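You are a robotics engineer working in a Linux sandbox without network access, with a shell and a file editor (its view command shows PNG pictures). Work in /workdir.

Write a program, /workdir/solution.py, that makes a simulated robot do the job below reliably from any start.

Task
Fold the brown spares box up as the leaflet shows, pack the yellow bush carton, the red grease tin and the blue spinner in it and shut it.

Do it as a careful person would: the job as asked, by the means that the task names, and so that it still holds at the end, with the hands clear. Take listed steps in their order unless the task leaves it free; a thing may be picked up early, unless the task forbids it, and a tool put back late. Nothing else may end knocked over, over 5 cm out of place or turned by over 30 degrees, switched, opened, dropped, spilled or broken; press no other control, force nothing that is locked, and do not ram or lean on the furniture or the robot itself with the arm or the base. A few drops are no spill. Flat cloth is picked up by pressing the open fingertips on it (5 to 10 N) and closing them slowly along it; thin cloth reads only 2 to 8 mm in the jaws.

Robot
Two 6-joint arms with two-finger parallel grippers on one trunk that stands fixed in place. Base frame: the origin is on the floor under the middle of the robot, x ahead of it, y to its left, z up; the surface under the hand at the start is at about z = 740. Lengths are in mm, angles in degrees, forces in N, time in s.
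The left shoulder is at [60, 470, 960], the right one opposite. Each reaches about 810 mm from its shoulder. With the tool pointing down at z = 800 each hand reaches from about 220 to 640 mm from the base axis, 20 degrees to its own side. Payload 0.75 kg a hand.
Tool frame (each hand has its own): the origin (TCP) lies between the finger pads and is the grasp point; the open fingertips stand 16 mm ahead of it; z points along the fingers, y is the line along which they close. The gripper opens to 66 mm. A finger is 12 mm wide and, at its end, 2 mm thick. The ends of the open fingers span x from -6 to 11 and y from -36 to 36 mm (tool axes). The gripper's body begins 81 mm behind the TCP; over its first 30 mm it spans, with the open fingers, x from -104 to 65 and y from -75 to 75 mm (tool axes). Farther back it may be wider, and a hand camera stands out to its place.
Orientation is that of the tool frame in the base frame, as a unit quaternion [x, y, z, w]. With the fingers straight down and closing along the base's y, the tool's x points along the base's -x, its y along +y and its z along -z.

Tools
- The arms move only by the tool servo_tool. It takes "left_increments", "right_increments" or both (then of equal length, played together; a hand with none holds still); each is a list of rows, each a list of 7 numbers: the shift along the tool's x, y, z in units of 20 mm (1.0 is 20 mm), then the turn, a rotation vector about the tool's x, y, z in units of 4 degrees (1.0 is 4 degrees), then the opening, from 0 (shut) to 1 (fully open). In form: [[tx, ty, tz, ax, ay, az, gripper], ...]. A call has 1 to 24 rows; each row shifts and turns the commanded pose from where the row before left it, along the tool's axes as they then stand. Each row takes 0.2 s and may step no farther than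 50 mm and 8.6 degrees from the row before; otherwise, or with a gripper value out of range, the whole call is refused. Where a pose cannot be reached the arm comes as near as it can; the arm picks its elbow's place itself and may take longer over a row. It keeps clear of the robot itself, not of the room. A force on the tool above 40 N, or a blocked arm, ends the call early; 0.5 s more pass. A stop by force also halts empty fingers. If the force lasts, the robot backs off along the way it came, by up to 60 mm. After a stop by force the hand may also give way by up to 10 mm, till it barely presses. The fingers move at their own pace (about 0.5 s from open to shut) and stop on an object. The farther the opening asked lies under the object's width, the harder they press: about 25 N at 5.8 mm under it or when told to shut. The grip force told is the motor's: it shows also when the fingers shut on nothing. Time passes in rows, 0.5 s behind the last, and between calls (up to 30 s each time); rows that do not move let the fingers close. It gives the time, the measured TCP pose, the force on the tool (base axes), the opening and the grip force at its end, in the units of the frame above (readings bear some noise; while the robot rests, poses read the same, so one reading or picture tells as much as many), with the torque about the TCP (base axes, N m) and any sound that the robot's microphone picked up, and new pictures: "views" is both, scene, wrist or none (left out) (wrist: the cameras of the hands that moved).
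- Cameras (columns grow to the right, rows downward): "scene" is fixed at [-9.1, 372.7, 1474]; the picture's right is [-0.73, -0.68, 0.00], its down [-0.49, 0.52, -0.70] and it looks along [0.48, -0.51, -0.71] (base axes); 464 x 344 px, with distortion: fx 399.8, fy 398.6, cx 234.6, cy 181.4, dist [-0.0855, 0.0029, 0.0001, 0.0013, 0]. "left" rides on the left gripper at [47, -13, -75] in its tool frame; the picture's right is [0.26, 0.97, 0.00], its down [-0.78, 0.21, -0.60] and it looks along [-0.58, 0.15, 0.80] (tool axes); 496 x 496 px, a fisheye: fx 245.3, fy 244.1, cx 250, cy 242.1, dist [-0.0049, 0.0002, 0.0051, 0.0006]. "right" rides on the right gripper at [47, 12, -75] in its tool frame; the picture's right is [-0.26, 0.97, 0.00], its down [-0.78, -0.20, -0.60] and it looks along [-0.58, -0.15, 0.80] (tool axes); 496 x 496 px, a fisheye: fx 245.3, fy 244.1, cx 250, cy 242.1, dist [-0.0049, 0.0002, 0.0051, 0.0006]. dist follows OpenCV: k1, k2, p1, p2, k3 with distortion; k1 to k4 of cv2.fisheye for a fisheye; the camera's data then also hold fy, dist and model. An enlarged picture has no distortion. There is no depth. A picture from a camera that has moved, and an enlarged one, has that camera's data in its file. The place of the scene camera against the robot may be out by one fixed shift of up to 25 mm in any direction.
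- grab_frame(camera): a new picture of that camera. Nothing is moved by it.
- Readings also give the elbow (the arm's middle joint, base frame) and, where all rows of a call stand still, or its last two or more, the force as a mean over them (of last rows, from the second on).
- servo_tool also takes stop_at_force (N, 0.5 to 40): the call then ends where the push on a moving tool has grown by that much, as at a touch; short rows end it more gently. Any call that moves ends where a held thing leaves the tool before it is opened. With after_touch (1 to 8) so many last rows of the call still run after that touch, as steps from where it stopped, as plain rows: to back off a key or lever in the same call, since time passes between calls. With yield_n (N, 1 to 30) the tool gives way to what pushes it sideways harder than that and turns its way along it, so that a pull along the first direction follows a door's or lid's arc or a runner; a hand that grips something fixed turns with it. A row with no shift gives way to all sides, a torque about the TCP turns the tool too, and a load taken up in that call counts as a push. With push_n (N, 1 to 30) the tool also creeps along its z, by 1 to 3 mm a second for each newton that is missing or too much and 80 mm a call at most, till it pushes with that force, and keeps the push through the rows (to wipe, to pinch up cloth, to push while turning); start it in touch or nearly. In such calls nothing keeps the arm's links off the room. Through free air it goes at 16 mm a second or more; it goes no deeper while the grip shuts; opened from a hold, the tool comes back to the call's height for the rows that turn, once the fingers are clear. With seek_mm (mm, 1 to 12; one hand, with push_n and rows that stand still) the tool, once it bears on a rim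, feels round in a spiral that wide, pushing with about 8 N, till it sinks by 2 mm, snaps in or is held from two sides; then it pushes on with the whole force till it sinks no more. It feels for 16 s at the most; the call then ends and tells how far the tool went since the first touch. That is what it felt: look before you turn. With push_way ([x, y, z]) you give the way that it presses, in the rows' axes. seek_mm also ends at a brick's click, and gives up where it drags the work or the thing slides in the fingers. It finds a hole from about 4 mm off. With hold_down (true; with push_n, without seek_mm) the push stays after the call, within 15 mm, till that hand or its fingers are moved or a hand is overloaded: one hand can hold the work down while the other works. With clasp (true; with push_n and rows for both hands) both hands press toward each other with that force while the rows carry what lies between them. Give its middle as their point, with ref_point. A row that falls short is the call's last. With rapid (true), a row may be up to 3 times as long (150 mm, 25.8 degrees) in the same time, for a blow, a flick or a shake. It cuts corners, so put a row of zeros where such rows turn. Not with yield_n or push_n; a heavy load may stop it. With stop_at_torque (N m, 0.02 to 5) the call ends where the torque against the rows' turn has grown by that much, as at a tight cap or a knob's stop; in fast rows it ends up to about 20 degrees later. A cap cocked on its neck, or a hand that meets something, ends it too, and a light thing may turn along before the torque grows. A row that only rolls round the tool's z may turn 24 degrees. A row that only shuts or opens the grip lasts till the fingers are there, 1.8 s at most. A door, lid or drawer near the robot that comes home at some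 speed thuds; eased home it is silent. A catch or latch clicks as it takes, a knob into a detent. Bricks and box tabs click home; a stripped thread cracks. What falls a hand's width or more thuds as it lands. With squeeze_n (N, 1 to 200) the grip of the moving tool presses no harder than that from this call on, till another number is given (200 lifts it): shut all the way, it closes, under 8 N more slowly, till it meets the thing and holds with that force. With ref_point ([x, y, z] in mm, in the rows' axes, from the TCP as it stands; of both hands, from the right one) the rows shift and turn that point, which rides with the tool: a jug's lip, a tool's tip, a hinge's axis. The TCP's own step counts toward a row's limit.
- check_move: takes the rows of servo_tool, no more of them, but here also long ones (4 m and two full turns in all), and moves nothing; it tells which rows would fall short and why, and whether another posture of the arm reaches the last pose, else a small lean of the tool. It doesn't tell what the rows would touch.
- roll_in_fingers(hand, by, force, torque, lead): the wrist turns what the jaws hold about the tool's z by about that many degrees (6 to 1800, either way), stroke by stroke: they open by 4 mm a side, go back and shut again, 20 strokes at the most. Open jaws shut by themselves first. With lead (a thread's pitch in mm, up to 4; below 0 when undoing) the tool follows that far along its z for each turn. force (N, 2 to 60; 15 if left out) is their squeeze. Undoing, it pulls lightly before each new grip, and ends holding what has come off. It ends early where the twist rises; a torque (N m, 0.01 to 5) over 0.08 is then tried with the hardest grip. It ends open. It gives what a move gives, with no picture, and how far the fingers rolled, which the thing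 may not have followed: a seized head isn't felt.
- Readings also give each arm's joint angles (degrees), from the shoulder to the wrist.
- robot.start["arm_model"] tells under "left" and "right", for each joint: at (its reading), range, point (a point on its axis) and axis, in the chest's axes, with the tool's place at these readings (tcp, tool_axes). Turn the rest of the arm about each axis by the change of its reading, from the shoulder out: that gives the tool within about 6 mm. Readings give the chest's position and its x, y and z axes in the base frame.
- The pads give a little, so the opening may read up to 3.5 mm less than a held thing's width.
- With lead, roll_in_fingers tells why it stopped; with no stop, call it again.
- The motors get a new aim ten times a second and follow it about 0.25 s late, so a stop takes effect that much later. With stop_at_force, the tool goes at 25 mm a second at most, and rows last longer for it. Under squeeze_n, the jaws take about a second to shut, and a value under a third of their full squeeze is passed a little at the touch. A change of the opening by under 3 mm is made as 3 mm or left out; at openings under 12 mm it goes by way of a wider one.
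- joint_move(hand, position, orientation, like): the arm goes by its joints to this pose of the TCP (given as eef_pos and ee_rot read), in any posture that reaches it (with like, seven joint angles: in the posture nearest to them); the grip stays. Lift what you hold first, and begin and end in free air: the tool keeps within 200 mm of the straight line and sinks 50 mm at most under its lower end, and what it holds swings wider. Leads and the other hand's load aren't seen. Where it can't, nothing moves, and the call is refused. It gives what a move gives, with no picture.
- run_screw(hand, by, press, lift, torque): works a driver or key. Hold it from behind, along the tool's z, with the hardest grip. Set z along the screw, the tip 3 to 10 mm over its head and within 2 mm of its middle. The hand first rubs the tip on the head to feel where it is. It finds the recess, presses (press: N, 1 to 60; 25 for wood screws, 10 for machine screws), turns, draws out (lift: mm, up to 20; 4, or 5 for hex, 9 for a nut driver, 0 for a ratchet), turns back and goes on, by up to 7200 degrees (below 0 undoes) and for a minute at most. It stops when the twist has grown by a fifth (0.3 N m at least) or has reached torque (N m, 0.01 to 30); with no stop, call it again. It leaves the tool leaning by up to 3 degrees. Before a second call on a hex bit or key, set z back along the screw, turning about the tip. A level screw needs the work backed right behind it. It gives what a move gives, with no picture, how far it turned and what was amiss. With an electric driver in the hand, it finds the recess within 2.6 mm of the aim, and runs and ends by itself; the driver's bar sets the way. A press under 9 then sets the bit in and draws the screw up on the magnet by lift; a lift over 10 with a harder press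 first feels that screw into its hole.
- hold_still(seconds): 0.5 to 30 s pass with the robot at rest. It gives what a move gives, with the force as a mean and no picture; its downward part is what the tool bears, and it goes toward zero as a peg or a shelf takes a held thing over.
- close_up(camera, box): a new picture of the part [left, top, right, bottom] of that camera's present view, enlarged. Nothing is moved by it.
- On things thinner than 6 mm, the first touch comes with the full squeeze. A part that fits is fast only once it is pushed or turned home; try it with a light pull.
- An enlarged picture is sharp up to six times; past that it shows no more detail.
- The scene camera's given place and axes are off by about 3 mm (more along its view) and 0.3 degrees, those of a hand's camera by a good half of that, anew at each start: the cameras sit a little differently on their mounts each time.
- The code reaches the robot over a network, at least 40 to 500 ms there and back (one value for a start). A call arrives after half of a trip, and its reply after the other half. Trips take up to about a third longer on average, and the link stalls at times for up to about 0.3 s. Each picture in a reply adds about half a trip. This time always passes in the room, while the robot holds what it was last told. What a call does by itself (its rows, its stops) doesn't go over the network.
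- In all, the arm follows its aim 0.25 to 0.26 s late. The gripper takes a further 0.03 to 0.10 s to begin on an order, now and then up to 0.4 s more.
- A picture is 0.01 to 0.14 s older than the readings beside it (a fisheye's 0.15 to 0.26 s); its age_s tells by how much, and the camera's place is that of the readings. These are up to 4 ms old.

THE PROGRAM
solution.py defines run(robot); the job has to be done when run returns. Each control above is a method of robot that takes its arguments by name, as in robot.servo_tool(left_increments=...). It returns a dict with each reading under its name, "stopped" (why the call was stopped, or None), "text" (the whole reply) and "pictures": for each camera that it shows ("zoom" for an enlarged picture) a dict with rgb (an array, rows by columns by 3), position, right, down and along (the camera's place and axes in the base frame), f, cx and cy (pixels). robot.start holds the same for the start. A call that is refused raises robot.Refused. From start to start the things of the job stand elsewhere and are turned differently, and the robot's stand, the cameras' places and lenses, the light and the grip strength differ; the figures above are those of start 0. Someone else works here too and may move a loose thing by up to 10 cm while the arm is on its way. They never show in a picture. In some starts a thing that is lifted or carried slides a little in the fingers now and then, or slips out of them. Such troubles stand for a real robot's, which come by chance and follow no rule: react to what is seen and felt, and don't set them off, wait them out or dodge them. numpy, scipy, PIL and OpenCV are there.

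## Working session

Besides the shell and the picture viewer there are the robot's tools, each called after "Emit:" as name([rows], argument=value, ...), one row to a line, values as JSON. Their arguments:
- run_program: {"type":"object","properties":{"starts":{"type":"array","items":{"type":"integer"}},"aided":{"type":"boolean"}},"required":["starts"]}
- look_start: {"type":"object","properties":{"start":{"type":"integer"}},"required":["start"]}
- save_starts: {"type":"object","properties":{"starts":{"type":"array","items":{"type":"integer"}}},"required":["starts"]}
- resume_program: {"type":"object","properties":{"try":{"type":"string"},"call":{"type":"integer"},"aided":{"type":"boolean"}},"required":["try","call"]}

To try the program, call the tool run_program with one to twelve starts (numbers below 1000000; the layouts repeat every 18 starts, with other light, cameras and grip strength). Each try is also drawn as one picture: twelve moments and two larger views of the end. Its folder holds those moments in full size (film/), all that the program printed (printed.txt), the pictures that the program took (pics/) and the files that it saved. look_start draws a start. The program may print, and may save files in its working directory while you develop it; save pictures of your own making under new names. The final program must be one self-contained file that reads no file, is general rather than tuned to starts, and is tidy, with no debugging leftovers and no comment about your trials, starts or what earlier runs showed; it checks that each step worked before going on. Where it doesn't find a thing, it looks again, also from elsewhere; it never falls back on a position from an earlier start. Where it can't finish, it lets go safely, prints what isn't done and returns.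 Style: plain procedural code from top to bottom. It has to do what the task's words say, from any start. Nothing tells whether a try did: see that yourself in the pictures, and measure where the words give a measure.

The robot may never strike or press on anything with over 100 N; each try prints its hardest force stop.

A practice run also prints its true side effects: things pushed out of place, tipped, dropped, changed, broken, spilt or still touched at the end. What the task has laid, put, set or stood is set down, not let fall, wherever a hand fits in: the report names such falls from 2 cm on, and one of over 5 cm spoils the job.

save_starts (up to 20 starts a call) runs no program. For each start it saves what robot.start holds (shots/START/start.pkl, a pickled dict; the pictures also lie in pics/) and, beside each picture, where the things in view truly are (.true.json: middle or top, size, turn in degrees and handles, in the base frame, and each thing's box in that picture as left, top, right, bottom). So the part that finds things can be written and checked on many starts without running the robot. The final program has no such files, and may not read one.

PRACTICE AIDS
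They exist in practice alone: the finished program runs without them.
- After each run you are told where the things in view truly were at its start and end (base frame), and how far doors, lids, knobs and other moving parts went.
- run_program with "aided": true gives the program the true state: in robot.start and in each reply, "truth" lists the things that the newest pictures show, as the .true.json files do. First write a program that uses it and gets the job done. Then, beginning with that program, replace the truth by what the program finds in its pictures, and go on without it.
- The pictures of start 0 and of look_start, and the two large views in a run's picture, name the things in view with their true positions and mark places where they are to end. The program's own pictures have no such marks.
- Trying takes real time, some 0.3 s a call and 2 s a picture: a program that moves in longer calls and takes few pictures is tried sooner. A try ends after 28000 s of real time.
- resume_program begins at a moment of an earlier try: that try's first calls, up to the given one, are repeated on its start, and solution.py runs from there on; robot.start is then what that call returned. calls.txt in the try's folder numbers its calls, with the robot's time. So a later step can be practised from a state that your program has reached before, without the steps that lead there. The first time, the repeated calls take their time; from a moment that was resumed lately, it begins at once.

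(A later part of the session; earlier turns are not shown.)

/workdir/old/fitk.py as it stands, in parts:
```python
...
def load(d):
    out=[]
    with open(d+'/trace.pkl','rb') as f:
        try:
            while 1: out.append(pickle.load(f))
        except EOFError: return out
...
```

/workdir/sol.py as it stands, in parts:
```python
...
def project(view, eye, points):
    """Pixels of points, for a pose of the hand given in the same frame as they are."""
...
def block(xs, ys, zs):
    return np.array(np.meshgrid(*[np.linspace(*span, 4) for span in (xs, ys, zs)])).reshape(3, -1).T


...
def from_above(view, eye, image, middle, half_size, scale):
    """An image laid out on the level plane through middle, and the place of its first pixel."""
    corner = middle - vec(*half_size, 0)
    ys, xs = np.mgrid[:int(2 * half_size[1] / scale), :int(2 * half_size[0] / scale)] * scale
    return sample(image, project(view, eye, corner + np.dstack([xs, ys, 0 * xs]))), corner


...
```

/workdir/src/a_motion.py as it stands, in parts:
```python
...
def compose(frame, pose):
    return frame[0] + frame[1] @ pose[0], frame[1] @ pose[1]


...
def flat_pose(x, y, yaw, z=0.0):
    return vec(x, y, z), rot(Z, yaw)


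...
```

Emit:
run_program(starts=[11,1,2], aided=true)

```text
start 11: the program ran to its end; ended at 1640 s after 762 calls; force stops 1, the hardest at 40 N; side effects: spare bushes is still touched; spares box left back ear is still touched; picture: runs/088_start11/film.png
truly, at the start (base frame, mm): brown spares box middle [402.0, -103.0, 749.0], turned -180.0 degrees; yellow bush carton middle [435.0, 186.0, 758.0], turned -17.0 degrees; brown spares box inside top [402.0, -105.0, 751.0], turned -180.0 degrees; red grease tin middle [329.0, 254.0, 755.0], turned -84.0 degrees; blue spinner middle [360.0, 171.0, 758.0], turned -111.0 degrees; brown spares box right side middle [295.0, -103.0, 749.0], turned to -0.0 degrees (shut 90.0, open 0.0); black work board middle [402.0, -150.0, 744.0], turned -90.0 degrees; brown spares box right front ear middle [295.0, 9.0, 749.0], turned to -0.0 degrees (shut 90.0, open 0.0); brown spares box front wall middle [402.0, 9.0, 749.0], turned to -0.0 degrees (shut 90.0, open 0.0); brown spares box right back ear middle [295.0, -215.0, 749.0], turned to 0.0 degrees (shut 90.0, open 0.0); brown spares box back wall middle [402.0, -216.0, 749.0], turned to -0.0 degrees (shut 90.0, open 0.0); brown spares box wall top middle [402.0, 38.0, 749.0], turned to 0.0 degrees (shut 90.0, open 0.0); brown spares box left side middle [509.0, -103.0, 749.0], turned to -0.0 degrees (shut 90.0, open 0.0); brown spares box inner wall middle [402.0, 66.0, 749.0], turned to 0.0 degrees (shut 90.0, open 0.0); brown spares box left front ear middle [509.0, 9.0, 749.0], turned to -0.0 degrees (shut 90.0, open 0.0); purple plug middle [493.0, 341.0, 746.0], turned 90.0 degrees
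truly, at the end (base frame, mm): brown spares box middle [382.0, 104.0, 749.0], turned 180.0 degrees; yellow bush carton middle [396.0, 58.0, 768.0], turned -111.0 degrees; brown spares box inside top [382.0, 102.0, 751.0], turned 180.0 degrees; red grease tin middle [349.0, 52.0, 761.0], turned -65.0 degrees; blue spinner middle [423.0, 43.0, 761.0], turned -122.0 degrees; brown spares box left back ear middle [436.0, 17.0, 775.0], turned to 82.8 degrees (shut 90.0, open 0.0); brown spares box back wall middle [382.0, -5.0, 762.0], turned to 29.7 degrees (shut 90.0, open 0.0); brown spares box left side middle [464.0, 104.0, 775.0], turned to 88.8 degrees (shut 90.0, open 0.0); brown spares box right back ear middle [330.0, 20.0, 774.0], turned to 88.7 degrees (shut 90.0, open 0.0); brown spares box right side middle [301.0, 104.0, 775.0], turned to 90.6 degrees (shut 90.0, open 0.0); brown spares box left lid wing middle [458.0, -93.0, 832.0], turned to 93.1 degrees (shut 90.0, open 0.0); brown spares box left front ear middle [435.0, 187.0, 776.0], turned to 89.6 degrees (shut 90.0, open 0.0); brown spares box inner wall middle [382.0, 184.0, 776.0], turned to 97.9 degrees (shut 90.0, open 0.0); brown spares box wall top middle [382.0, 188.0, 801.0], turned to 81.2 degrees (shut 90.0, open 0.0); brown spares box lid middle [382.0, -99.0, 812.0], turned to -1.8 degrees (shut 90.0, open 0.0); brown spares box front wall middle [382.0, 191.0, 775.0], turned to 89.5 degrees (shut 90.0, open 0.0)
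truly, parts that move: brown spares box right side turns from 90 (shut) to 0 (open) degrees: -0 at the start, -0 to 145.6 on the way, 90.6 at the end; brown spares box right front ear turns from 90 (shut) to 0 (open) degrees: -0 at the start, -26.3 to 149.3 on the way, 89.6 at the end; brown spares box front wall turns from 90 (shut) to 0 (open) degrees: -0 at the start, -0 to 90.7 on the way, 89.5 at the end; brown spares box right back ear turns from 90 (shut) to 0 (open) degrees: 0 at the start, -26.3 to 148.7 on the way, 88.7 at the end; brown spares box back wall turns from 90 (shut) to 0 (open) degrees: -0 at the start, -1.7 to 88.1 on the way, 29.7 at the end; brown spares box wall top turns from 90 (shut) to 0 (open) degrees: 0 at the start, 0 to 97.6 on the way, 81.2 at the end; brown spares box left side turns from 90 (shut) to 0 (open) degrees: -0 at the start, -0 to 141.9 on the way, 88.8 at the end; brown spares box inner wall turns from 90 (shut) to 0 (open) degrees: 0 at the start, 0 to 107 on the way, 97.9 at the end
While packing the three things: the fingers came down on top of the blue spinner.

start 1: the program ran to its end; ended at 262 s after 149 calls; force stops 0; side effects: none; picture: runs/088_start1/film.png
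truly, at the start (base frame, mm): brown spares box middle [444.0, -206.0, 749.0], turned 180.0 degrees; yellow bush carton middle [610.0, 48.0, 758.0], turned -142.0 degrees; brown spares box inside top [444.0, -208.0, 751.0], turned 180.0 degrees; red grease tin middle [434.0, 106.0, 758.0], turned -144.0 degrees; blue spinner middle [320.0, 90.0, 758.0], turned -81.0 degrees; brown spares box right front ear middle [338.0, -93.0, 749.0], turned to -0.0 degrees (shut 90.0, open 0.0); brown spares box right side middle [337.0, -206.0, 749.0], turned to -0.0 degrees (shut 90.0, open 0.0); brown spares box front wall middle [445.0, -94.0, 749.0], turned to -0.0 degrees (shut 90.0, open 0.0); brown spares box inner wall middle [445.0, -37.0, 749.0], turned to 0.0 degrees (shut 90.0, open 0.0); brown spares box wall top middle [445.0, -65.0, 749.0], turned to -0.0 degrees (shut 90.0, open 0.0); brown spares box right back ear middle [337.0, -317.0, 749.0], turned to 0.0 degrees (shut 90.0, open 0.0); black work board middle [444.0, -253.0, 744.0], turned -90.0 degrees; brown spares box back wall middle [444.0, -318.0, 749.0], turned to -0.0 degrees (shut 90.0, open 0.0); brown spares box left front ear middle [552.0, -94.0, 749.0], turned to -0.0 degrees (shut 90.0, open 0.0); purple plug middle [543.0, 241.0, 746.0], turned 90.0 degrees; brown spares box left side middle [552.0, -207.0, 749.0], turned to -0.0 degrees (shut 90.0, open 0.0)
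truly, at the end (base frame, mm): brown spares box middle [444.0, -206.0, 749.0], turned 180.0 degrees; yellow bush carton middle [610.0, 48.0, 758.0], turned -142.0 degrees; brown spares box inside top [444.0, -208.0, 751.0], turned 180.0 degrees; red grease tin middle [320.0, 350.0, 750.0], turned -144.0 degrees; blue spinner middle [321.0, 429.0, 750.0], turned -80.0 degrees; purple plug middle [543.0, 241.0, 746.0], turned 90.0 degrees; red plug middle [543.0, 283.0, 746.0], turned 90.0 degrees; white plug middle [543.0, 325.0, 746.0], turned 90.0 degrees; brown spares box right lid wing middle [346.0, -428.0, 749.0], turned to 0.0 degrees (shut 90.0, open 0.0); brown spares box right back ear middle [337.0, -317.0, 750.0], turned to 0.0 degrees (shut 90.0, open 0.0); purple lead middle [662.0, 240.0, 743.0]; brown spares box inner wall middle [445.0, -37.0, 749.0], turned to -0.0 degrees (shut 90.0, open 0.0); red lead middle [662.0, 283.0, 743.0]; brown spares box lid middle [443.0, -425.0, 749.0], turned to 0.0 degrees (shut 90.0, open 0.0); brown spares box back wall middle [444.0, -318.0, 749.0], turned to -0.0 degrees (shut 90.0, open 0.0); brown spares box wall top middle [445.0, -65.0, 749.0], turned to -0.0 degrees (shut 90.0, open 0.0)
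truly, parts that move: brown spares box right front ear turns from 90 (shut) to 0 (open) degrees: -0 at the start, -0 to -0 on the way, -0 at the end; brown spares box right side turns from 90 (shut) to 0 (open) degrees: -0 at the start, -0 to -0 on the way, 0 at the end; brown spares box front wall turns from 90 (shut) to 0 (open) degrees: -0 at the start, -0 to -0 on the way, 0 at the end; brown spares box inner wall turns from 90 (shut) to 0 (open) degrees: 0 at the start, 0 to 0 on the way, -0 at the end; brown spares box wall top turns from 90 (shut) to 0 (open) degrees: -0 at the start, -0 to -0 on the way, -0 at the end; brown spares box right back ear turns from 90 (shut) to 0 (open) degrees: 0 at the start, 0 to 0 on the way, 0 at the end; brown spares box back wall turns from 90 (shut) to 0 (open) degrees: -0 at the start, -0 to -0 on the way, -0 at the end; brown spares box left front ear turns from 90 (shut) to 0 (open) degrees: -0 at the start, -0 to -0 on the way, -0 at the end
While clearing the board: the yellow bush carton was not seen steadily.

start 2: the program ran to its end; ended at 224 s after 132 calls; force stops 0; side effects: none; picture: runs/088_start2/film.png
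truly, at the start (base frame, mm): brown spares box middle [493.0, -263.0, 749.0], turned -180.0 degrees; yellow bush carton middle [503.0, -4.0, 758.0], turned 1.0 degrees; brown spares box inside top [493.0, -265.0, 751.0], turned -180.0 degrees; red grease tin middle [467.0, 133.0, 758.0], turned 124.0 degrees; blue spinner middle [300.0, 7.0, 758.0], turned 158.0 degrees; brown spares box right front ear middle [385.0, -152.0, 749.0], turned to -0.0 degrees (shut 90.0, open 0.0); brown spares box right side middle [386.0, -264.0, 749.0], turned to -0.0 degrees (shut 90.0, open 0.0); black work board middle [449.0, -239.0, 744.0], turned -88.0 degrees; brown spares box front wall middle [492.0, -151.0, 749.0], turned to -0.0 degrees (shut 90.0, open 0.0); brown spares box wall top middle [492.0, -122.0, 749.0], turned to -0.0 degrees (shut 90.0, open 0.0); brown spares box inner wall middle [492.0, -94.0, 749.0], turned to -0.0 degrees (shut 90.0, open 0.0); brown spares box right back ear middle [387.0, -376.0, 749.0], turned to 0.0 degrees (shut 90.0, open 0.0); brown spares box back wall middle [494.0, -376.0, 749.0], turned to -0.0 degrees (shut 90.0, open 0.0); brown spares box left front ear middle [599.0, -150.0, 749.0], turned to -0.0 degrees (shut 90.0, open 0.0); brown spares box left side middle [600.0, -263.0, 749.0], turned to -0.0 degrees (shut 90.0, open 0.0); purple plug middle [543.0, 241.0, 746.0], turned 90.0 degrees
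truly, at the end (base frame, mm): brown spares box middle [493.0, -263.0, 749.0], turned -180.0 degrees; yellow bush carton middle [503.0, -4.0, 758.0], turned 1.0 degrees; brown spares box inside top [493.0, -265.0, 751.0], turned -180.0 degrees; red grease tin middle [323.0, 348.0, 750.0], turned 124.0 degrees; blue spinner middle [323.0, 429.0, 750.0], turned 159.0 degrees; purple plug middle [543.0, 241.0, 746.0], turned 90.0 degrees; brown spares box right back ear middle [387.0, -376.0, 750.0], turned to 0.0 degrees (shut 90.0, open 0.0); red plug middle [543.0, 283.0, 746.0], turned 90.0 degrees; brown spares box right side middle [386.0, -264.0, 750.0], turned to 0.0 degrees (shut 90.0, open 0.0); brown spares box right lid wing middle [398.0, -487.0, 749.0], turned to 0.0 degrees (shut 90.0, open 0.0); white plug middle [543.0, 325.0, 746.0], turned 90.0 degrees; brown spares box back wall middle [494.0, -376.0, 749.0], turned to -0.0 degrees (shut 90.0, open 0.0); brown spares box inner wall middle [492.0, -94.0, 749.0], turned to -0.0 degrees (shut 90.0, open 0.0); black work board middle [449.0, -239.0, 744.0], turned -88.0 degrees; purple lead middle [662.0, 240.0, 743.0]; brown spares box lid middle [495.0, -483.0, 749.0], turned to 0.0 degrees (shut 90.0, open 0.0)
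truly, parts that move: brown spares box right front ear turns from 90 (shut) to 0 (open) degrees: -0 at the start, -0 to -0 on the way, -0 at the end; brown spares box right side turns from 90 (shut) to 0 (open) degrees: -0 at the start, -0 to -0 on the way, 0 at the end; brown spares box front wall turns from 90 (shut) to 0 (open) degrees: -0 at the start, -0 to -0 on the way, 0 at the end; brown spares box wall top turns from 90 (shut) to 0 (open) degrees: -0 at the start, -0 to -0 on the way, -0 at the end; brown spares box inner wall turns from 90 (shut) to 0 (open) degrees: -0 at the start, -0 to -0 on the way, -0 at the end; brown spares box right back ear turns from 90 (shut) to 0 (open) degrees: 0 at the start, 0 to 0 on the way, 0 at the end; brown spares box back wall turns from 90 (shut) to 0 (open) degrees: -0 at the start, -0 to -0 on the way, -0 at the end; brown spares box left front ear turns from 90 (shut) to 0 (open) degrees: -0 at the start, -0 to -0 on the way, -0 at the end
While clearing the board: the yellow bush carton was not seen steadily.
```

```bash
cd /workdir; for s in 1 2; do grep -E 'spot.*carton|hover>travel' runs/088_start$s/log.txt | tail -5 | cut -c1-170; done; grep -E '^(##|==|   )' runs/088_start11/log.txt | grep -v -E 'spot|anchor|## cal' | sed -E 's/ +/ /g' | cut -c1-170 | uniq
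```

```text
## spot 134 yellow bush carton None
## spot 140 yellow bush carton (array([616.,  46., 756.]), 38) err [ 6.  -2.2 -2. ] 0 tilt 0
141 park>take>hover>travel l [141. 284.  55.] e [-2.1 -1.1  0.4] Fz 5 g 66.0 | box-0,0,0 
## spot 143 yellow bush carton None
## spot 149 yellow bush carton (array([615.,  46., 756.]), 39) err [ 5.  -1.7 -2. ] 1 tilt 0
## spot 123 yellow bush carton None
## spot 126 yellow bush carton (array([502.,  -7., 756.]), 2) err [-1.2 -3.4 -2. ] 1 tilt 0
127 park>take>hover>travel l [-40. 255.  49.] e [-3.9 -2.6 -2.2] Fz 4 g 65.9 | box-0,-0,0 
## spot 129 yellow bush carton None
## spot 132 yellow bush carton (array([502.,  -8., 756.]), 0) err [-0.9 -3.9 -2. ] -1 tilt 0
== step 0 finding the blank call 0 t 0.0 cpu 1
== step 1 clearing the board call 47 t 95.5 cpu 5
== step 2 bringing the blank within reach call 126 t 246.6 cpu 9
## look 129 r True [ 405.6 -107.4] -0.8 err [0. 0. 0.] 
## look 143 r True [408.5 -4. ] -0.1 err [0. 0. 0.] 
## look 154 r True [393.2 -2.4] -1.6 err [0. 0. 0.] 
== step 3 folding the sides call 218 t 434.9 cpu 17
## look 221 r True [392.7 -2.1] -1.4 err [0. 0. 0.] 
## look 230 r True [392.7 -2.1] -1.4 err [0. 0. 0.] 
## look 247 r True [392.1 -1.7] -1.3 err [0. 0. 0.] sN=3
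## look 268 r True [392.1 -1.3] -1.2 err [0. 0. 0.] sN=18
## look 280 r True [392.5 -1.1] -1.1 err [0. 0. 0.] sN=61
## look 292 r True [392.9 -0.3] -1.0 err [0. 0. 0.] sN=87
## look 297 r True [392.9 -0.3] -1.0 err [0. 0. 0.] 
## look 305 r True [392.9 -0.3] -1.0 err [0. 0. 0.] 
## look 326 r True [391.7 -0.5] -1.3 err [0. 0. 0.] sF=15
## look 338 r True [390.9 -0.5] -1.7 err [0. 0. 0.] sF=62
## look 352 r True [390.7 -0.5] -1.7 err [0. 0. 0.] sF=84
== step 4 folding the front ears call 354 t 725.9 cpu 19
## look 357 l True [390.7 -0.5] -1.7 err [0. 0. 0.] 
## look 366 l True [391.1 -0.3] -1.7 err [0. 0. 0.] 
## look 383 l True [391.7 -0.1] -1.7 err [0. 0. 0.] eNF=87
 !! left fold_ear Lmax=583
## look 400 l True [391.5 0.3] -1.3 err [0. 0. 0.] eFF=87
== step 5 folding the front wall call 402 t 852.9 cpu 20
## look 405 l True [391.5 0.3] -1.3 err [0. 0. 0.] 
## look 420 r True [394.7 -0.3] -1.7 err [0. 0. 0.] fw=3
## look 434 l True [394.7 -0.3] -1.7 err [0. 0. 0.] fw=48 top=1 in=1
 >> 449 stopped in row 2 (left hand): the held thing left the tool; the commanded pose is now the measured one
 >> 460 heard: click, click
 >> 464 stopped in row 1 (right hand): the force on the tool passed its limit at 40 N (the readings are from after the stop); the commanded pose is now the measured one
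## look 471 l True [394.7 -0.5] -1.3 err [0. 0. 0.] fw=90 top=81 in=98
== step 6 folding the back ears call 473 t 985.9 cpu 21
## look 477 r True [394.5 -0.5] -1.3 err [0. 0. 0.] 
## look 486 r True [394.7 -0.9] -1.3 err [0. 0. 0.] 
 !! right fold_ear hands=14
 !! right fold_ear hands=15
## look 500 r True [395.9 -1.5] -1.6 err [0. 0. 0.] eNB=88
## look 518 r True [396.9 -1.2] -1.7 err [0. 0. 0.] eFB=88
== step 7 folding the back wall call 520 t 1111.3 cpu 22
## look 523 r True [396.9 -1.2] -1.7 err [0. 0. 0.] 
## look 539 l True [397.7 2.6] -1.0 err [0. 0. 0.] bk=2
## look 555 r True [396.2 4.3] -1.3 err [0. 0. 0.] bk=39
== step 8 folding the wings and the tuck flap call 555 t 1189.4 cpu 23
## look 578 r True [395.8 5.7] -1.0 err [0. 0. 0.] bk=38 wF=92
 !! right fold_wing>settle Lmin=233
 !! right fold_wing Lmin=231
 !! right fold_wing Lmin=233
## look 600 r True [396.6 5.7] -0.0 err [0. 0. 0.] bk=39 wN=92
## look 621 r True [396.6 5.3] 0.1 err [0. 0. 0.] bk=38 tk=78
== step 9 packing the three things call 621 t 1363.8 cpu 24
## look 627 l True [396.6 5.3] 0.1 err [0. 0. 0.] 
## look 655 l True [396.6 5.3] 0.1 err [0. 0. 0.] 
## look 681 l True [396.6 5.3] 0.1 err [0. 0. 0.] 
## look 707 l True [396.6 5.3] 0.1 err [0. 0. 0.] 
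## look 737 l True [382.8 105.2] 1.6 err [0. 0. 0.] 
## TROUBLE 762 pack>take the fingers came down on top of the blue spinner
## PRINT While packing the three things: the fingers came down on top of the blue spinner.
## LET GO
## EXC SystemError('strict') ['run:1520', 'attempt:1510']
== end 762 1640.1 cpu 28 sN=91 eNF=90 fw=90 eNB=89 bk=30 top=81 sF=89 in=98 eFF=90 eFB=83 lid=-2 wN=92 tk=78 wF=93
```

```bash
cd /workdir; awk '/== step 9/{f=1} f' runs/088_start11/log.txt | sed -E 's/ +/ /g; s/pack_things>//' | cut -c1-130 | grep -v 'settle' | sed -n '1,40p;75,100p'
cat > sv.py <<'E'
"""sv.py RUN_startS id id ... : tile saved views"""
import sys,pickle,cv2,numpy as np; from PIL import Image
ims=[]
for a in sys.argv[1:]:
    if 'start' in a: r=a; continue
    v=pickle.load(open(f'runs/{r}/view_{int(a):04d}.pkl','rb'))['view']; im=v['rgb'].copy(); im[v['clear']==0]=im[v['clear']==0]*.6; ims.append(im[:420])
n=min(len(ims),3); ims+=[ims[0]*0]*(-len(ims)%n)
Image.fromarray(np.vstack([np.hstack(ims[i:i+n]) for i in range(0,len(ims),n)])).save('v.png')
E
python3 sv.py 088_start1 143 088_start2 129 088_start11 627 655 683 709
```

```text
== step 9 packing the three things call 621 t 1363.8 cpu 24
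622 lift_off l [-1. 86. 53.] e [-1.1 0.8 -0.3] Fz -2 g 0.0 | box0,0,0 
623 lift_off l [ -2. 99. 129.] e [-0.4 -1.5 0.9] Fz -7 g 0.0 | box0,0,0 
624 rest>travel r [ -68. -387. 299.] e [-0.9 -2.1 -1.4] Fz 1 g 65.9 | box0,0,0 
625 check_contents>look>travel l [-11. 70. 150.] e [-0.7 -0.1 -0.2] Fz 0 g 65.6 | box0,0,0 
## look 627 l True [396.6 5.3] 0.1 err [0. 0. 0.] 
## spot 629 blue spinner None
## spot 629 red grease tin None
## spot 629 yellow bush carton None
630 travel l [-30. 201. 119.] e [ 0.4 1. -0.8] Fz -3 g 65.6 | box0,0,0 
632 pack>take>hover>travel l [-79. 483. 62.] e [-0.8 0.9 -0.8] Fz 1 g 65.6 | box-0,0,0 
## spot 634 blue spinner (array([315., 505., 750.]), 45) err [ 9. -2.1 0. ] tilt 0
639 pack>take l [-79. 500. -4.] e [ 1.5 -0.8 0.6] Fz 4 g 65.6 | box-0,0,0 
640 pack>take l [-79. 499. -4.] e [ 2.2 -1.4 0.4] Fz 5 g 40.9 | box-0,0,0 
641 pack>take l [-81. 500. 35.] e [-0.6 -1. 0.2] Fz -8 g 40.9 | box-0,0,0 
643 pack>carry>travel l [ 28. 149. 36.] e [ 0.3 -0.7 0.9] Fz 2 g 40.9 | box0,0,0 
644 pack>carry>travel l [ 29. 150. 72.] e [ 1. -0.4 2.1] Fz -6 g 40.9 | box0,0,0 
645 pack>carry>travel l [25. -8. 70.] e [-2.5 -2.2 0.4] Fz 0 g 40.9 | box0,0,0 
649 pack>set_down l [26. -6. 8.] e [-2. 0. 0.7] Fz 8 g 40.9 | box0,0,0 
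650 pack>set_down l [26. -6. 7.] e [-1.8 0.2 0.6] Fz 0 g 49.9 | box0,0,0 
651 pack>set_down l [30. -6. 34.] e [ 2.2 -0.3 1.3] Fz -6 g 49.9 | box0,0,0 
652 pack>set_down l [29. 8. 75.] e [ 0.8 1.3 -0.9] Fz -4 g 49.9 | box0,0,0 
653 check_contents>look>travel l [-10. 70. 149.] e [ 0. 0.2 -1.1] Fz -2 g 65.9 | box0,0,0 
## look 655 l True [396.6 5.3] 0.1 err [0. 0. 0.] 
## spot 657 blue spinner (array([423., -2., 761.]), 0) err [ 4.6 -3.8 0. ] tilt 0
## spot 657 red grease tin None
## spot 657 yellow bush carton None
658 travel l [-32. 200. 120.] e [-1.7 -0.1 -0. ] Fz -2 g 65.9 | box0,0,0 
659 pack>take>hover>travel l [-78. 359. 64.] e [-0.3 -0.4 1.1] Fz -4 g 65.9 | box-0,0,0 
## spot 661 red grease tin (array([318., 347., 750.]), 45) err [ 7.4 -2.8 0. ] tilt 0
666 pack>take l [-79. 342. -4.] e [-1.3 0.9 -0.2] Fz 6 g 65.9 | box-0,0,0 
667 pack>take l [-78. 341. -4.] e [-0.6 -0.3 -0.3] Fz 4 g 42.6 | box-0,0,0 
668 pack>take l [-77. 341. 35.] e [ 0.8 -0.4 0.3] Fz -8 g 42.6 | box-0,0,0 
669 pack>carry>travel l [-25. 149. 35.] e [-0.4 -0.8 -0.1] Fz 2 g 42.5 | box0,0,0 
670 pack>carry>travel l [-24. 150. 70.] e [ 0.9 -0.3 0.6] Fz -7 g 42.5 | box0,0,0 
671 pack>carry>travel l [-25. -41. 71.] e [ 0.2 -0.2 0.8] Fz 1 g 42.5 | box0,0,0 
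675 pack>set_down l [-25. -40. 7.] e [ 0.3 1. -0.1] Fz 6 g 42.4 | box0,0,0 
676 pack>set_down l [-25. -40. 7.] e [ 0. 0.7 -0.2] Fz 1 g 51.4 | box0,0,0 
677 pack>set_down l [-22. -41. 33.] e [2.8 0.1 0.6] Fz -8 g 51.4 | box0,0,0 
678 pack>set_down l [-22. -28. 77.] e [2.7 0.2 1.1] Fz -4 g 51.4 | box0,0,0 
732 pack>set_down l [-15. 18. 24.] e [12.8 -2.6 17.1] Fz 19 g 45.5 | box-8,100,0 t17 
733 pack>set_down l [-27. 23. 31.] e [ 0.6 1.7 -1.4] Fz -7 g 45.8 | box-14,100,2 eNB=86
734 pack>set_down l [-28. 33. 76.] e [ 0.2 -0.7 -0.2] Fz -6 g 45.6 | box-14,100,2 
735 check_contents>look>travel l [-11. 70. 149.] e [-1.2 0.4 -1.4] Fz -3 g 65.7 | box-14,100,2 
## look 737 l True [382.8 105.2] 1.6 err [0. 0. 0.] 
## spot 739 blue spinner (array([417., 41., 761.]), 90) err [ 9. -4.8 0. ] tilt 0
## spot 739 red grease tin None
## spot 739 yellow bush carton None
740 travel l [-30. 200. 119.] e [ 0.1 0.3 -1.4] Fz -2 g 65.7 | box-0,0,-0 
741 pack>take>hover>travel l [ 13. -66. 73.] e [-1.6 -2. -1. ] Fz 0 g 65.7 | box0,0,0 
## spot 743 blue spinner None
744 pack>take>hover>survey>travel l [ 39. 45. 253.] e [0.9 1.3 2.9] Fz -6 g 65.7 | box0,0,0 
## spot 746 blue spinner (array([416., 40., 756.]), 90) err [ 8.5 -6.3 -5. ] tilt 0
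## spot 746 yellow bush carton (array([376., 15., 756.]), 90) err [ 3.5 -18.5 -26. ] -1 tilt 59
747 pack>take>hover>travel l [ 15. -76. 67.] e [-1. -0.7 -1.8] Fz 2 g 65.7 | box0,0,0 
## spot 749 blue spinner None
750 pack>take>hover>survey>travel l [ 38. 43. 252.] e [-0.8 -0.7 1.8] Fz -5 g 65.7 | box0,0,0 
## spot 752 blue spinner (array([416., 40., 756.]), 90) err [ 8.5 -6.3 -5. ] tilt 0
## spot 752 yellow bush carton (array([375., 15., 756.]), 90) err [ 2.4 -18.5 -26. ] -1 tilt 59
753 pack>take>hover>travel l [ 15. -78. 69.] e [-1.3 -2.7 -0.4] Fz 0 g 65.7 | box0,0,0 
## spot 755 blue spinner (array([421., 44., 756.]), 90) err [13. -1.6 -5. ] tilt 0
## TROUBLE 762 pack>take the fingers came down on top of the blue spinner
## PRINT While packing the three things: the fingers came down on top of the blue spinner.
## LET GO
## EXC SystemError('strict') ['run:1520', 'attempt:1510']
== end 762 1640.1 cpu 28 sN=91 eNF=90 fw=90 eNB=89 bk=30 top=81 sF=89 in=98 eFF=90 eFB=83 lid=-2 wN=92 tk=78 wF=93
```

View /workdir/v.png

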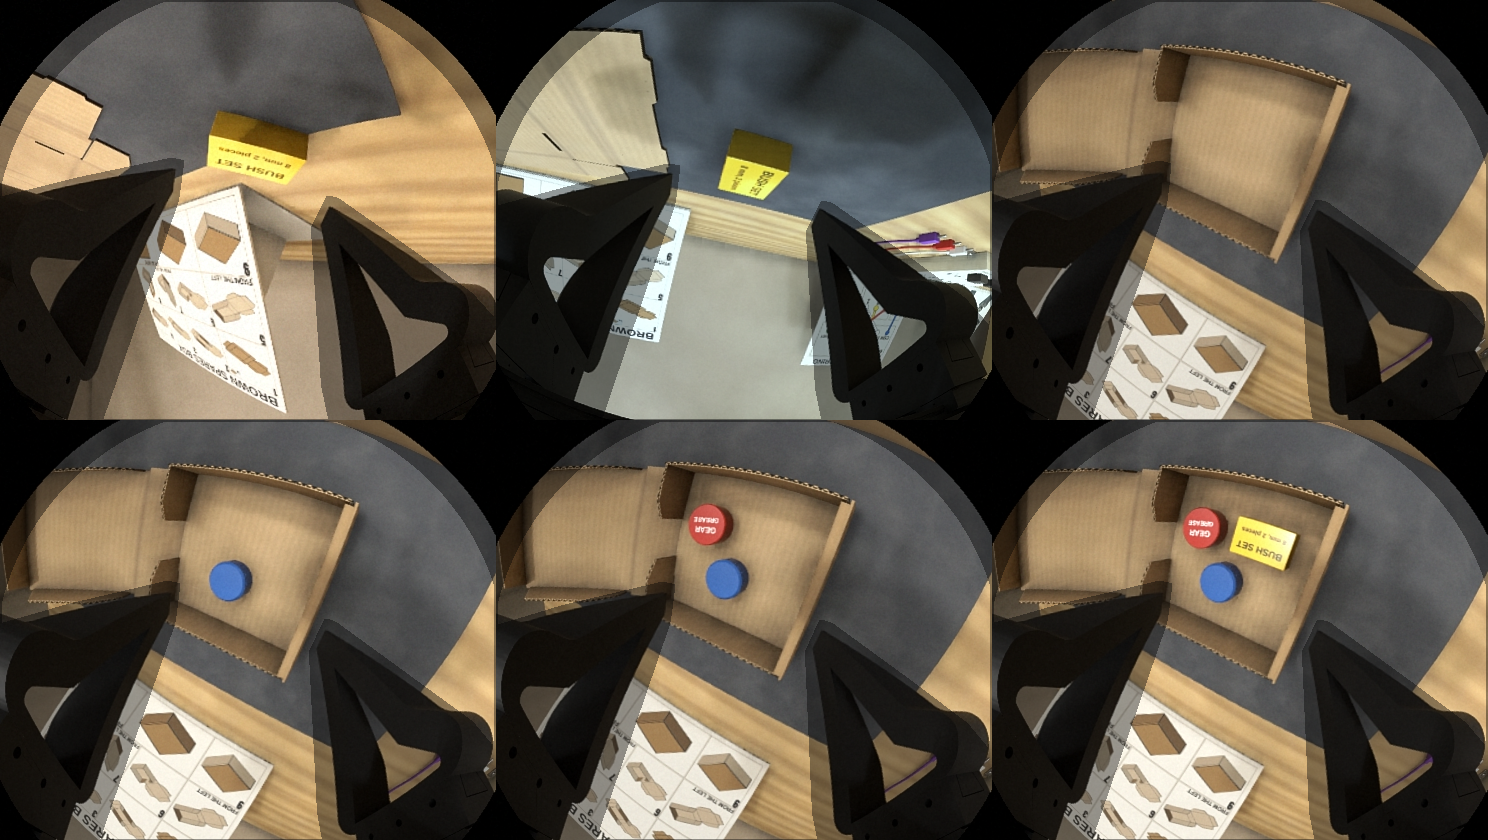

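```bash
cd /workdir; cat > tv3.py <<'E'
"""hue statistics of things and their surroundings in all saved views"""
import sys,glob,pickle; from sol import *
np.set_printoptions(precision=2,suppress=True,linewidth=220)
for f in sys.argv[1:]:
    d=pickle.load(open(f,'rb')); v=d['view']; w=d['arm']['white']; hsv=cv2.cvtColor(cv2.GaussianBlur(np.float32(v['rgb']/w/255),(0,0),.8),cv2.COLOR_RGB2HSV)
    t=d['now']['yellow bush carton']; P=compose(d['offset'],flat_pose(*t['centre'][:2],t['yaw'],t['centre'][2]))
    m=np.zeros((496,496),np.uint8); cv2.fillConvexPoly(m,cv2.convexHull(np.int32(project(v,v['eye'],P[0]+block((-28,28),(-18,18),(-10,10))@P[1].T))),1)
    i=cv2.erode(m,np.ones((7,7),np.uint8))>0; o=(cv2.dilate(m,np.ones((41,41),np.uint8))-cv2.dilate(m,np.ones((11,11),np.uint8)))>0
    o&=hsv[...,1]>.25
    print(f[-24:],w,'in H',np.percentile(hsv[i,0],[5,25,75,95]).round(),'S',np.percentile(hsv[i,1],[5,25,75]),'V',np.percentile(hsv[i,2],[5,50]),'out H',np.percentile(hsv[o,0],[50,95]).round() if o.any() else '','S',np.percentile(hsv[o,1],[50,95]) if o.any() else '')
E
python3 tv3.py runs/088_start1/view_0143.pkl runs/088_start1/view_0149.pkl runs/088_start2/view_0129.pkl runs/088_start2/view_0132.pkl runs/088_start11/view_0709.pkl runs/088_start11/view_0050.pkl runs/088_start11/view_0052.pkl 2>&1 | tail -8; grep -E 'spot 7(09|13)' runs/088_start11/log.txt; sed -n '/^70[0-9] /,/^732 /p' runs/088_start11/log.txt | sed -E 's/ +/ /g; s/pack_things>//' | cut -c1-130 | tail -28
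```

```text
088_start2/view_0132.pkl [0.89 1.01 1.1 ] in H [48. 49. 50. 51.] S [0.52 0.57 0.64] V [0.84 1.05] out H [34. 36.] S [0.35 0.37]
88_start11/view_0709.pkl [0.99 1.   1.01] in H [47. 51. 56. 58.] S [0.23 0.4  0.6 ] V [0.78 1.01] out H [ 33. 218.] S [0.4  0.64]
88_start11/view_0050.pkl [0.99 1.   1.01] in H [46. 47. 47. 48.] S [0.76 0.8  0.83] V [0.67 0.95] out H [ 36. 219.] S [0.42 0.51]
Traceback (most recent call last):
  File "/workdir/tv3.py", line 5, in <module>
    d=pickle.load(open(f,'rb')); v=d['view']; w=d['arm']['white']; hsv=cv2.cvtColor(cv2.GaussianBlur(np.float32(v['rgb']/w/255),(0,0),.8),cv2.COLOR_RGB2HSV)
                  ~~~~^^^^^^^^
FileNotFoundError: [Errno 2] No such file or directory: 'runs/088_start11/view_0052.pkl'
## spot 709 blue spinner (array([423.,  -3., 761.]), 0) err [ 5.1 -5.3  0. ]  tilt 0
## spot 709 red grease tin (array([372., -38., 761.]), 162) err [ 3.9 -6.5  0. ]  tilt 0
## spot 709 yellow bush carton None
## spot 713 yellow bush carton (array([368.,  28., 761.]), 90) err [ 4.6 -5.6  0. ] 0 tilt 0
704 pack>set_down l [-27. 34. 76.] e [ 0.7 0.5 -0.2] Fz -4 g 44.2 | box0,0,0 
705 check_contents>look>travel l [-11. 71. 149.] e [-1.4 1. -1. ] Fz -3 g 66.0 | box0,0,0 
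## look 707 l True [396.6 5.3] 0.1 err [0. 0. 0.] 
## spot 709 blue spinner (array([423., -3., 761.]), 0) err [ 5.1 -5.3 0. ] tilt 0
## spot 709 red grease tin (array([372., -38., 761.]), 162) err [ 3.9 -6.5 0. ] tilt 0
## spot 709 yellow bush carton None
710 travel l [-30. 201. 119.] e [-0.2 0.7 -1. ] Fz -2 g 66.0 | box0,0,0 
711 pack>take>hover>travel l [-29. 37. 73.] e [-0.9 -2.6 -0.6] Fz 1 g 66.0 | box0,0,0 
## spot 713 yellow bush carton (array([368., 28., 761.]), 90) err [ 4.6 -5.6 0. ] 0 tilt 0
714 pack>take>settle l [-28. 21. 33.] e [ 1.2 -1.2 -0.2] Fz 4 g 66.0 | box0,0,0 
715 pack>take>settle l [-28. 22. 32.] e [ 1.1 -0.1 -1.3] Fz -6 g 66.0 | box0,0,0 
716 pack>take>settle l [-30. 23. 33.] e [-1.1 0.7 0. ] Fz -6 g 66.0 | box0,0,0 
717 pack>take>settle l [-26. 22. 13.] e [ 2.5 -0.1 0.7] Fz 4 g 66.0 | box0,0,0 
718 pack>take>settle l [-26. 22. 12.] e [ 2.8 -0.6 0.4] Fz -6 g 65.9 | box0,0,0 
719 pack>take>settle l [-27. 23. 7.] e [2.3 0.6 2.1] Fz 6 g 65.7 | box-0,-0,0 t2 bk=37
720 pack>take>settle l [-26. 23. 6.] e [2.7 0.4 0.8] Fz 8 g 65.5 | box-0,0,0 t2 
721 pack>take l [-25. 22. 3.] e [4.3 0.1 6.9] Fz 13 g 65.2 | box-1,0,0 
722 pack>take l [-32. 24. 4.] e [-3.3 2. -0.8] Fz -7 g 65.9 | box-6,4,3 
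723 pack>take l [-35. 23. 5.] e [-5.6 1.2 -0.2] Fz 1 g 35.4 | box-6,4,3 
724 pack>take l [-28. 22. 35.] e [1.1 0. 0.1] Fz -9 g 35.4 | box-6,4,3 
725 pack>carry>travel l [-27. 147. 35.] e [ 0.9 -3.3 -0.3] Fz -6 g 35.4 | box-7,101,0 
726 pack>carry>travel l [-26. 148. 68.] e [ 2.3 -1.7 -2.2] Fz -9 g 35.4 | box-7,102,1 
727 pack>carry>travel l [-28. 19. 69.] e [ 0.3 -1.6 -0.7] Fz 1 g 35.4 | box-7,102,1 
728 pack>set_down>settle l [-21. 5. 43.] e [ 7.3 -15.6 28. ] Fz 23 g 35.8 | box-7,98,1 t18 bk=33 eNB=88 sN=92
729 pack>set_down>settle l [-20. 6. 42.] e [ 8. -14.6 27. ] Fz 22 g 35.8 | box-7,97,1 t20 
730 pack>set_down>settle l [-20. 8. 42.] e [ 7.8 -12.8 26.7] Fz 22 g 35.8 | box-7,99,0 t19 eFB=86
731 pack>set_down l [-14. 17. 25.] e [14.3 -3.9 18.1] Fz 18 g 36.7 | box-8,98,0 t22 bk=31 lid=-2
732 pack>set_down l [-15. 18. 24.] e [12.8 -2.6 17.1] Fz 19 g 45.5 | box-8,100,0 t17 
```

```bash
cd /workdir; python3 tv3.py runs/088_start1/view_0143.pkl runs/088_start2/view_0129.pkl; python3 - <<'E'
import pickle; from sol import *; import sol
from PIL import Image
ims=[]
for f in('088_start1/view_0143','088_start2/view_0129'):
    d=pickle.load(open(f'runs/{f}.pkl','rb')); v=d['view']; v['clear']=np.float32(v['clear']); ARM['left']=d['arm']; c=np.array(d['now']['yellow bush carton']['centre'])
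    print(compose(v['eye'],v['mount'])[0]-c); ims.append(from_above(v,v['eye'],v['rgb'],c,vec(90,90),.6)[0])
Image.fromarray(np.hstack(ims)).save('v.png')
E
```

```text
088_start1/view_0143.pkl [1.02 1.   0.98] in H [39. 41. 58. 62.] S [0.46 0.54 0.86] V [0.35 0.84] out H [36. 39.] S [0.41 0.44]
088_start2/view_0129.pkl [0.89 1.01 1.1 ] in H [42. 42. 48. 51.] S [0.61 0.7  0.82] V [0.32 0.72] out H [35. 37.] S [0.41 0.43]
[-91.8796555   96.2032944   86.19100281]
[-149.18382347  -23.9085026    72.73337952]
```

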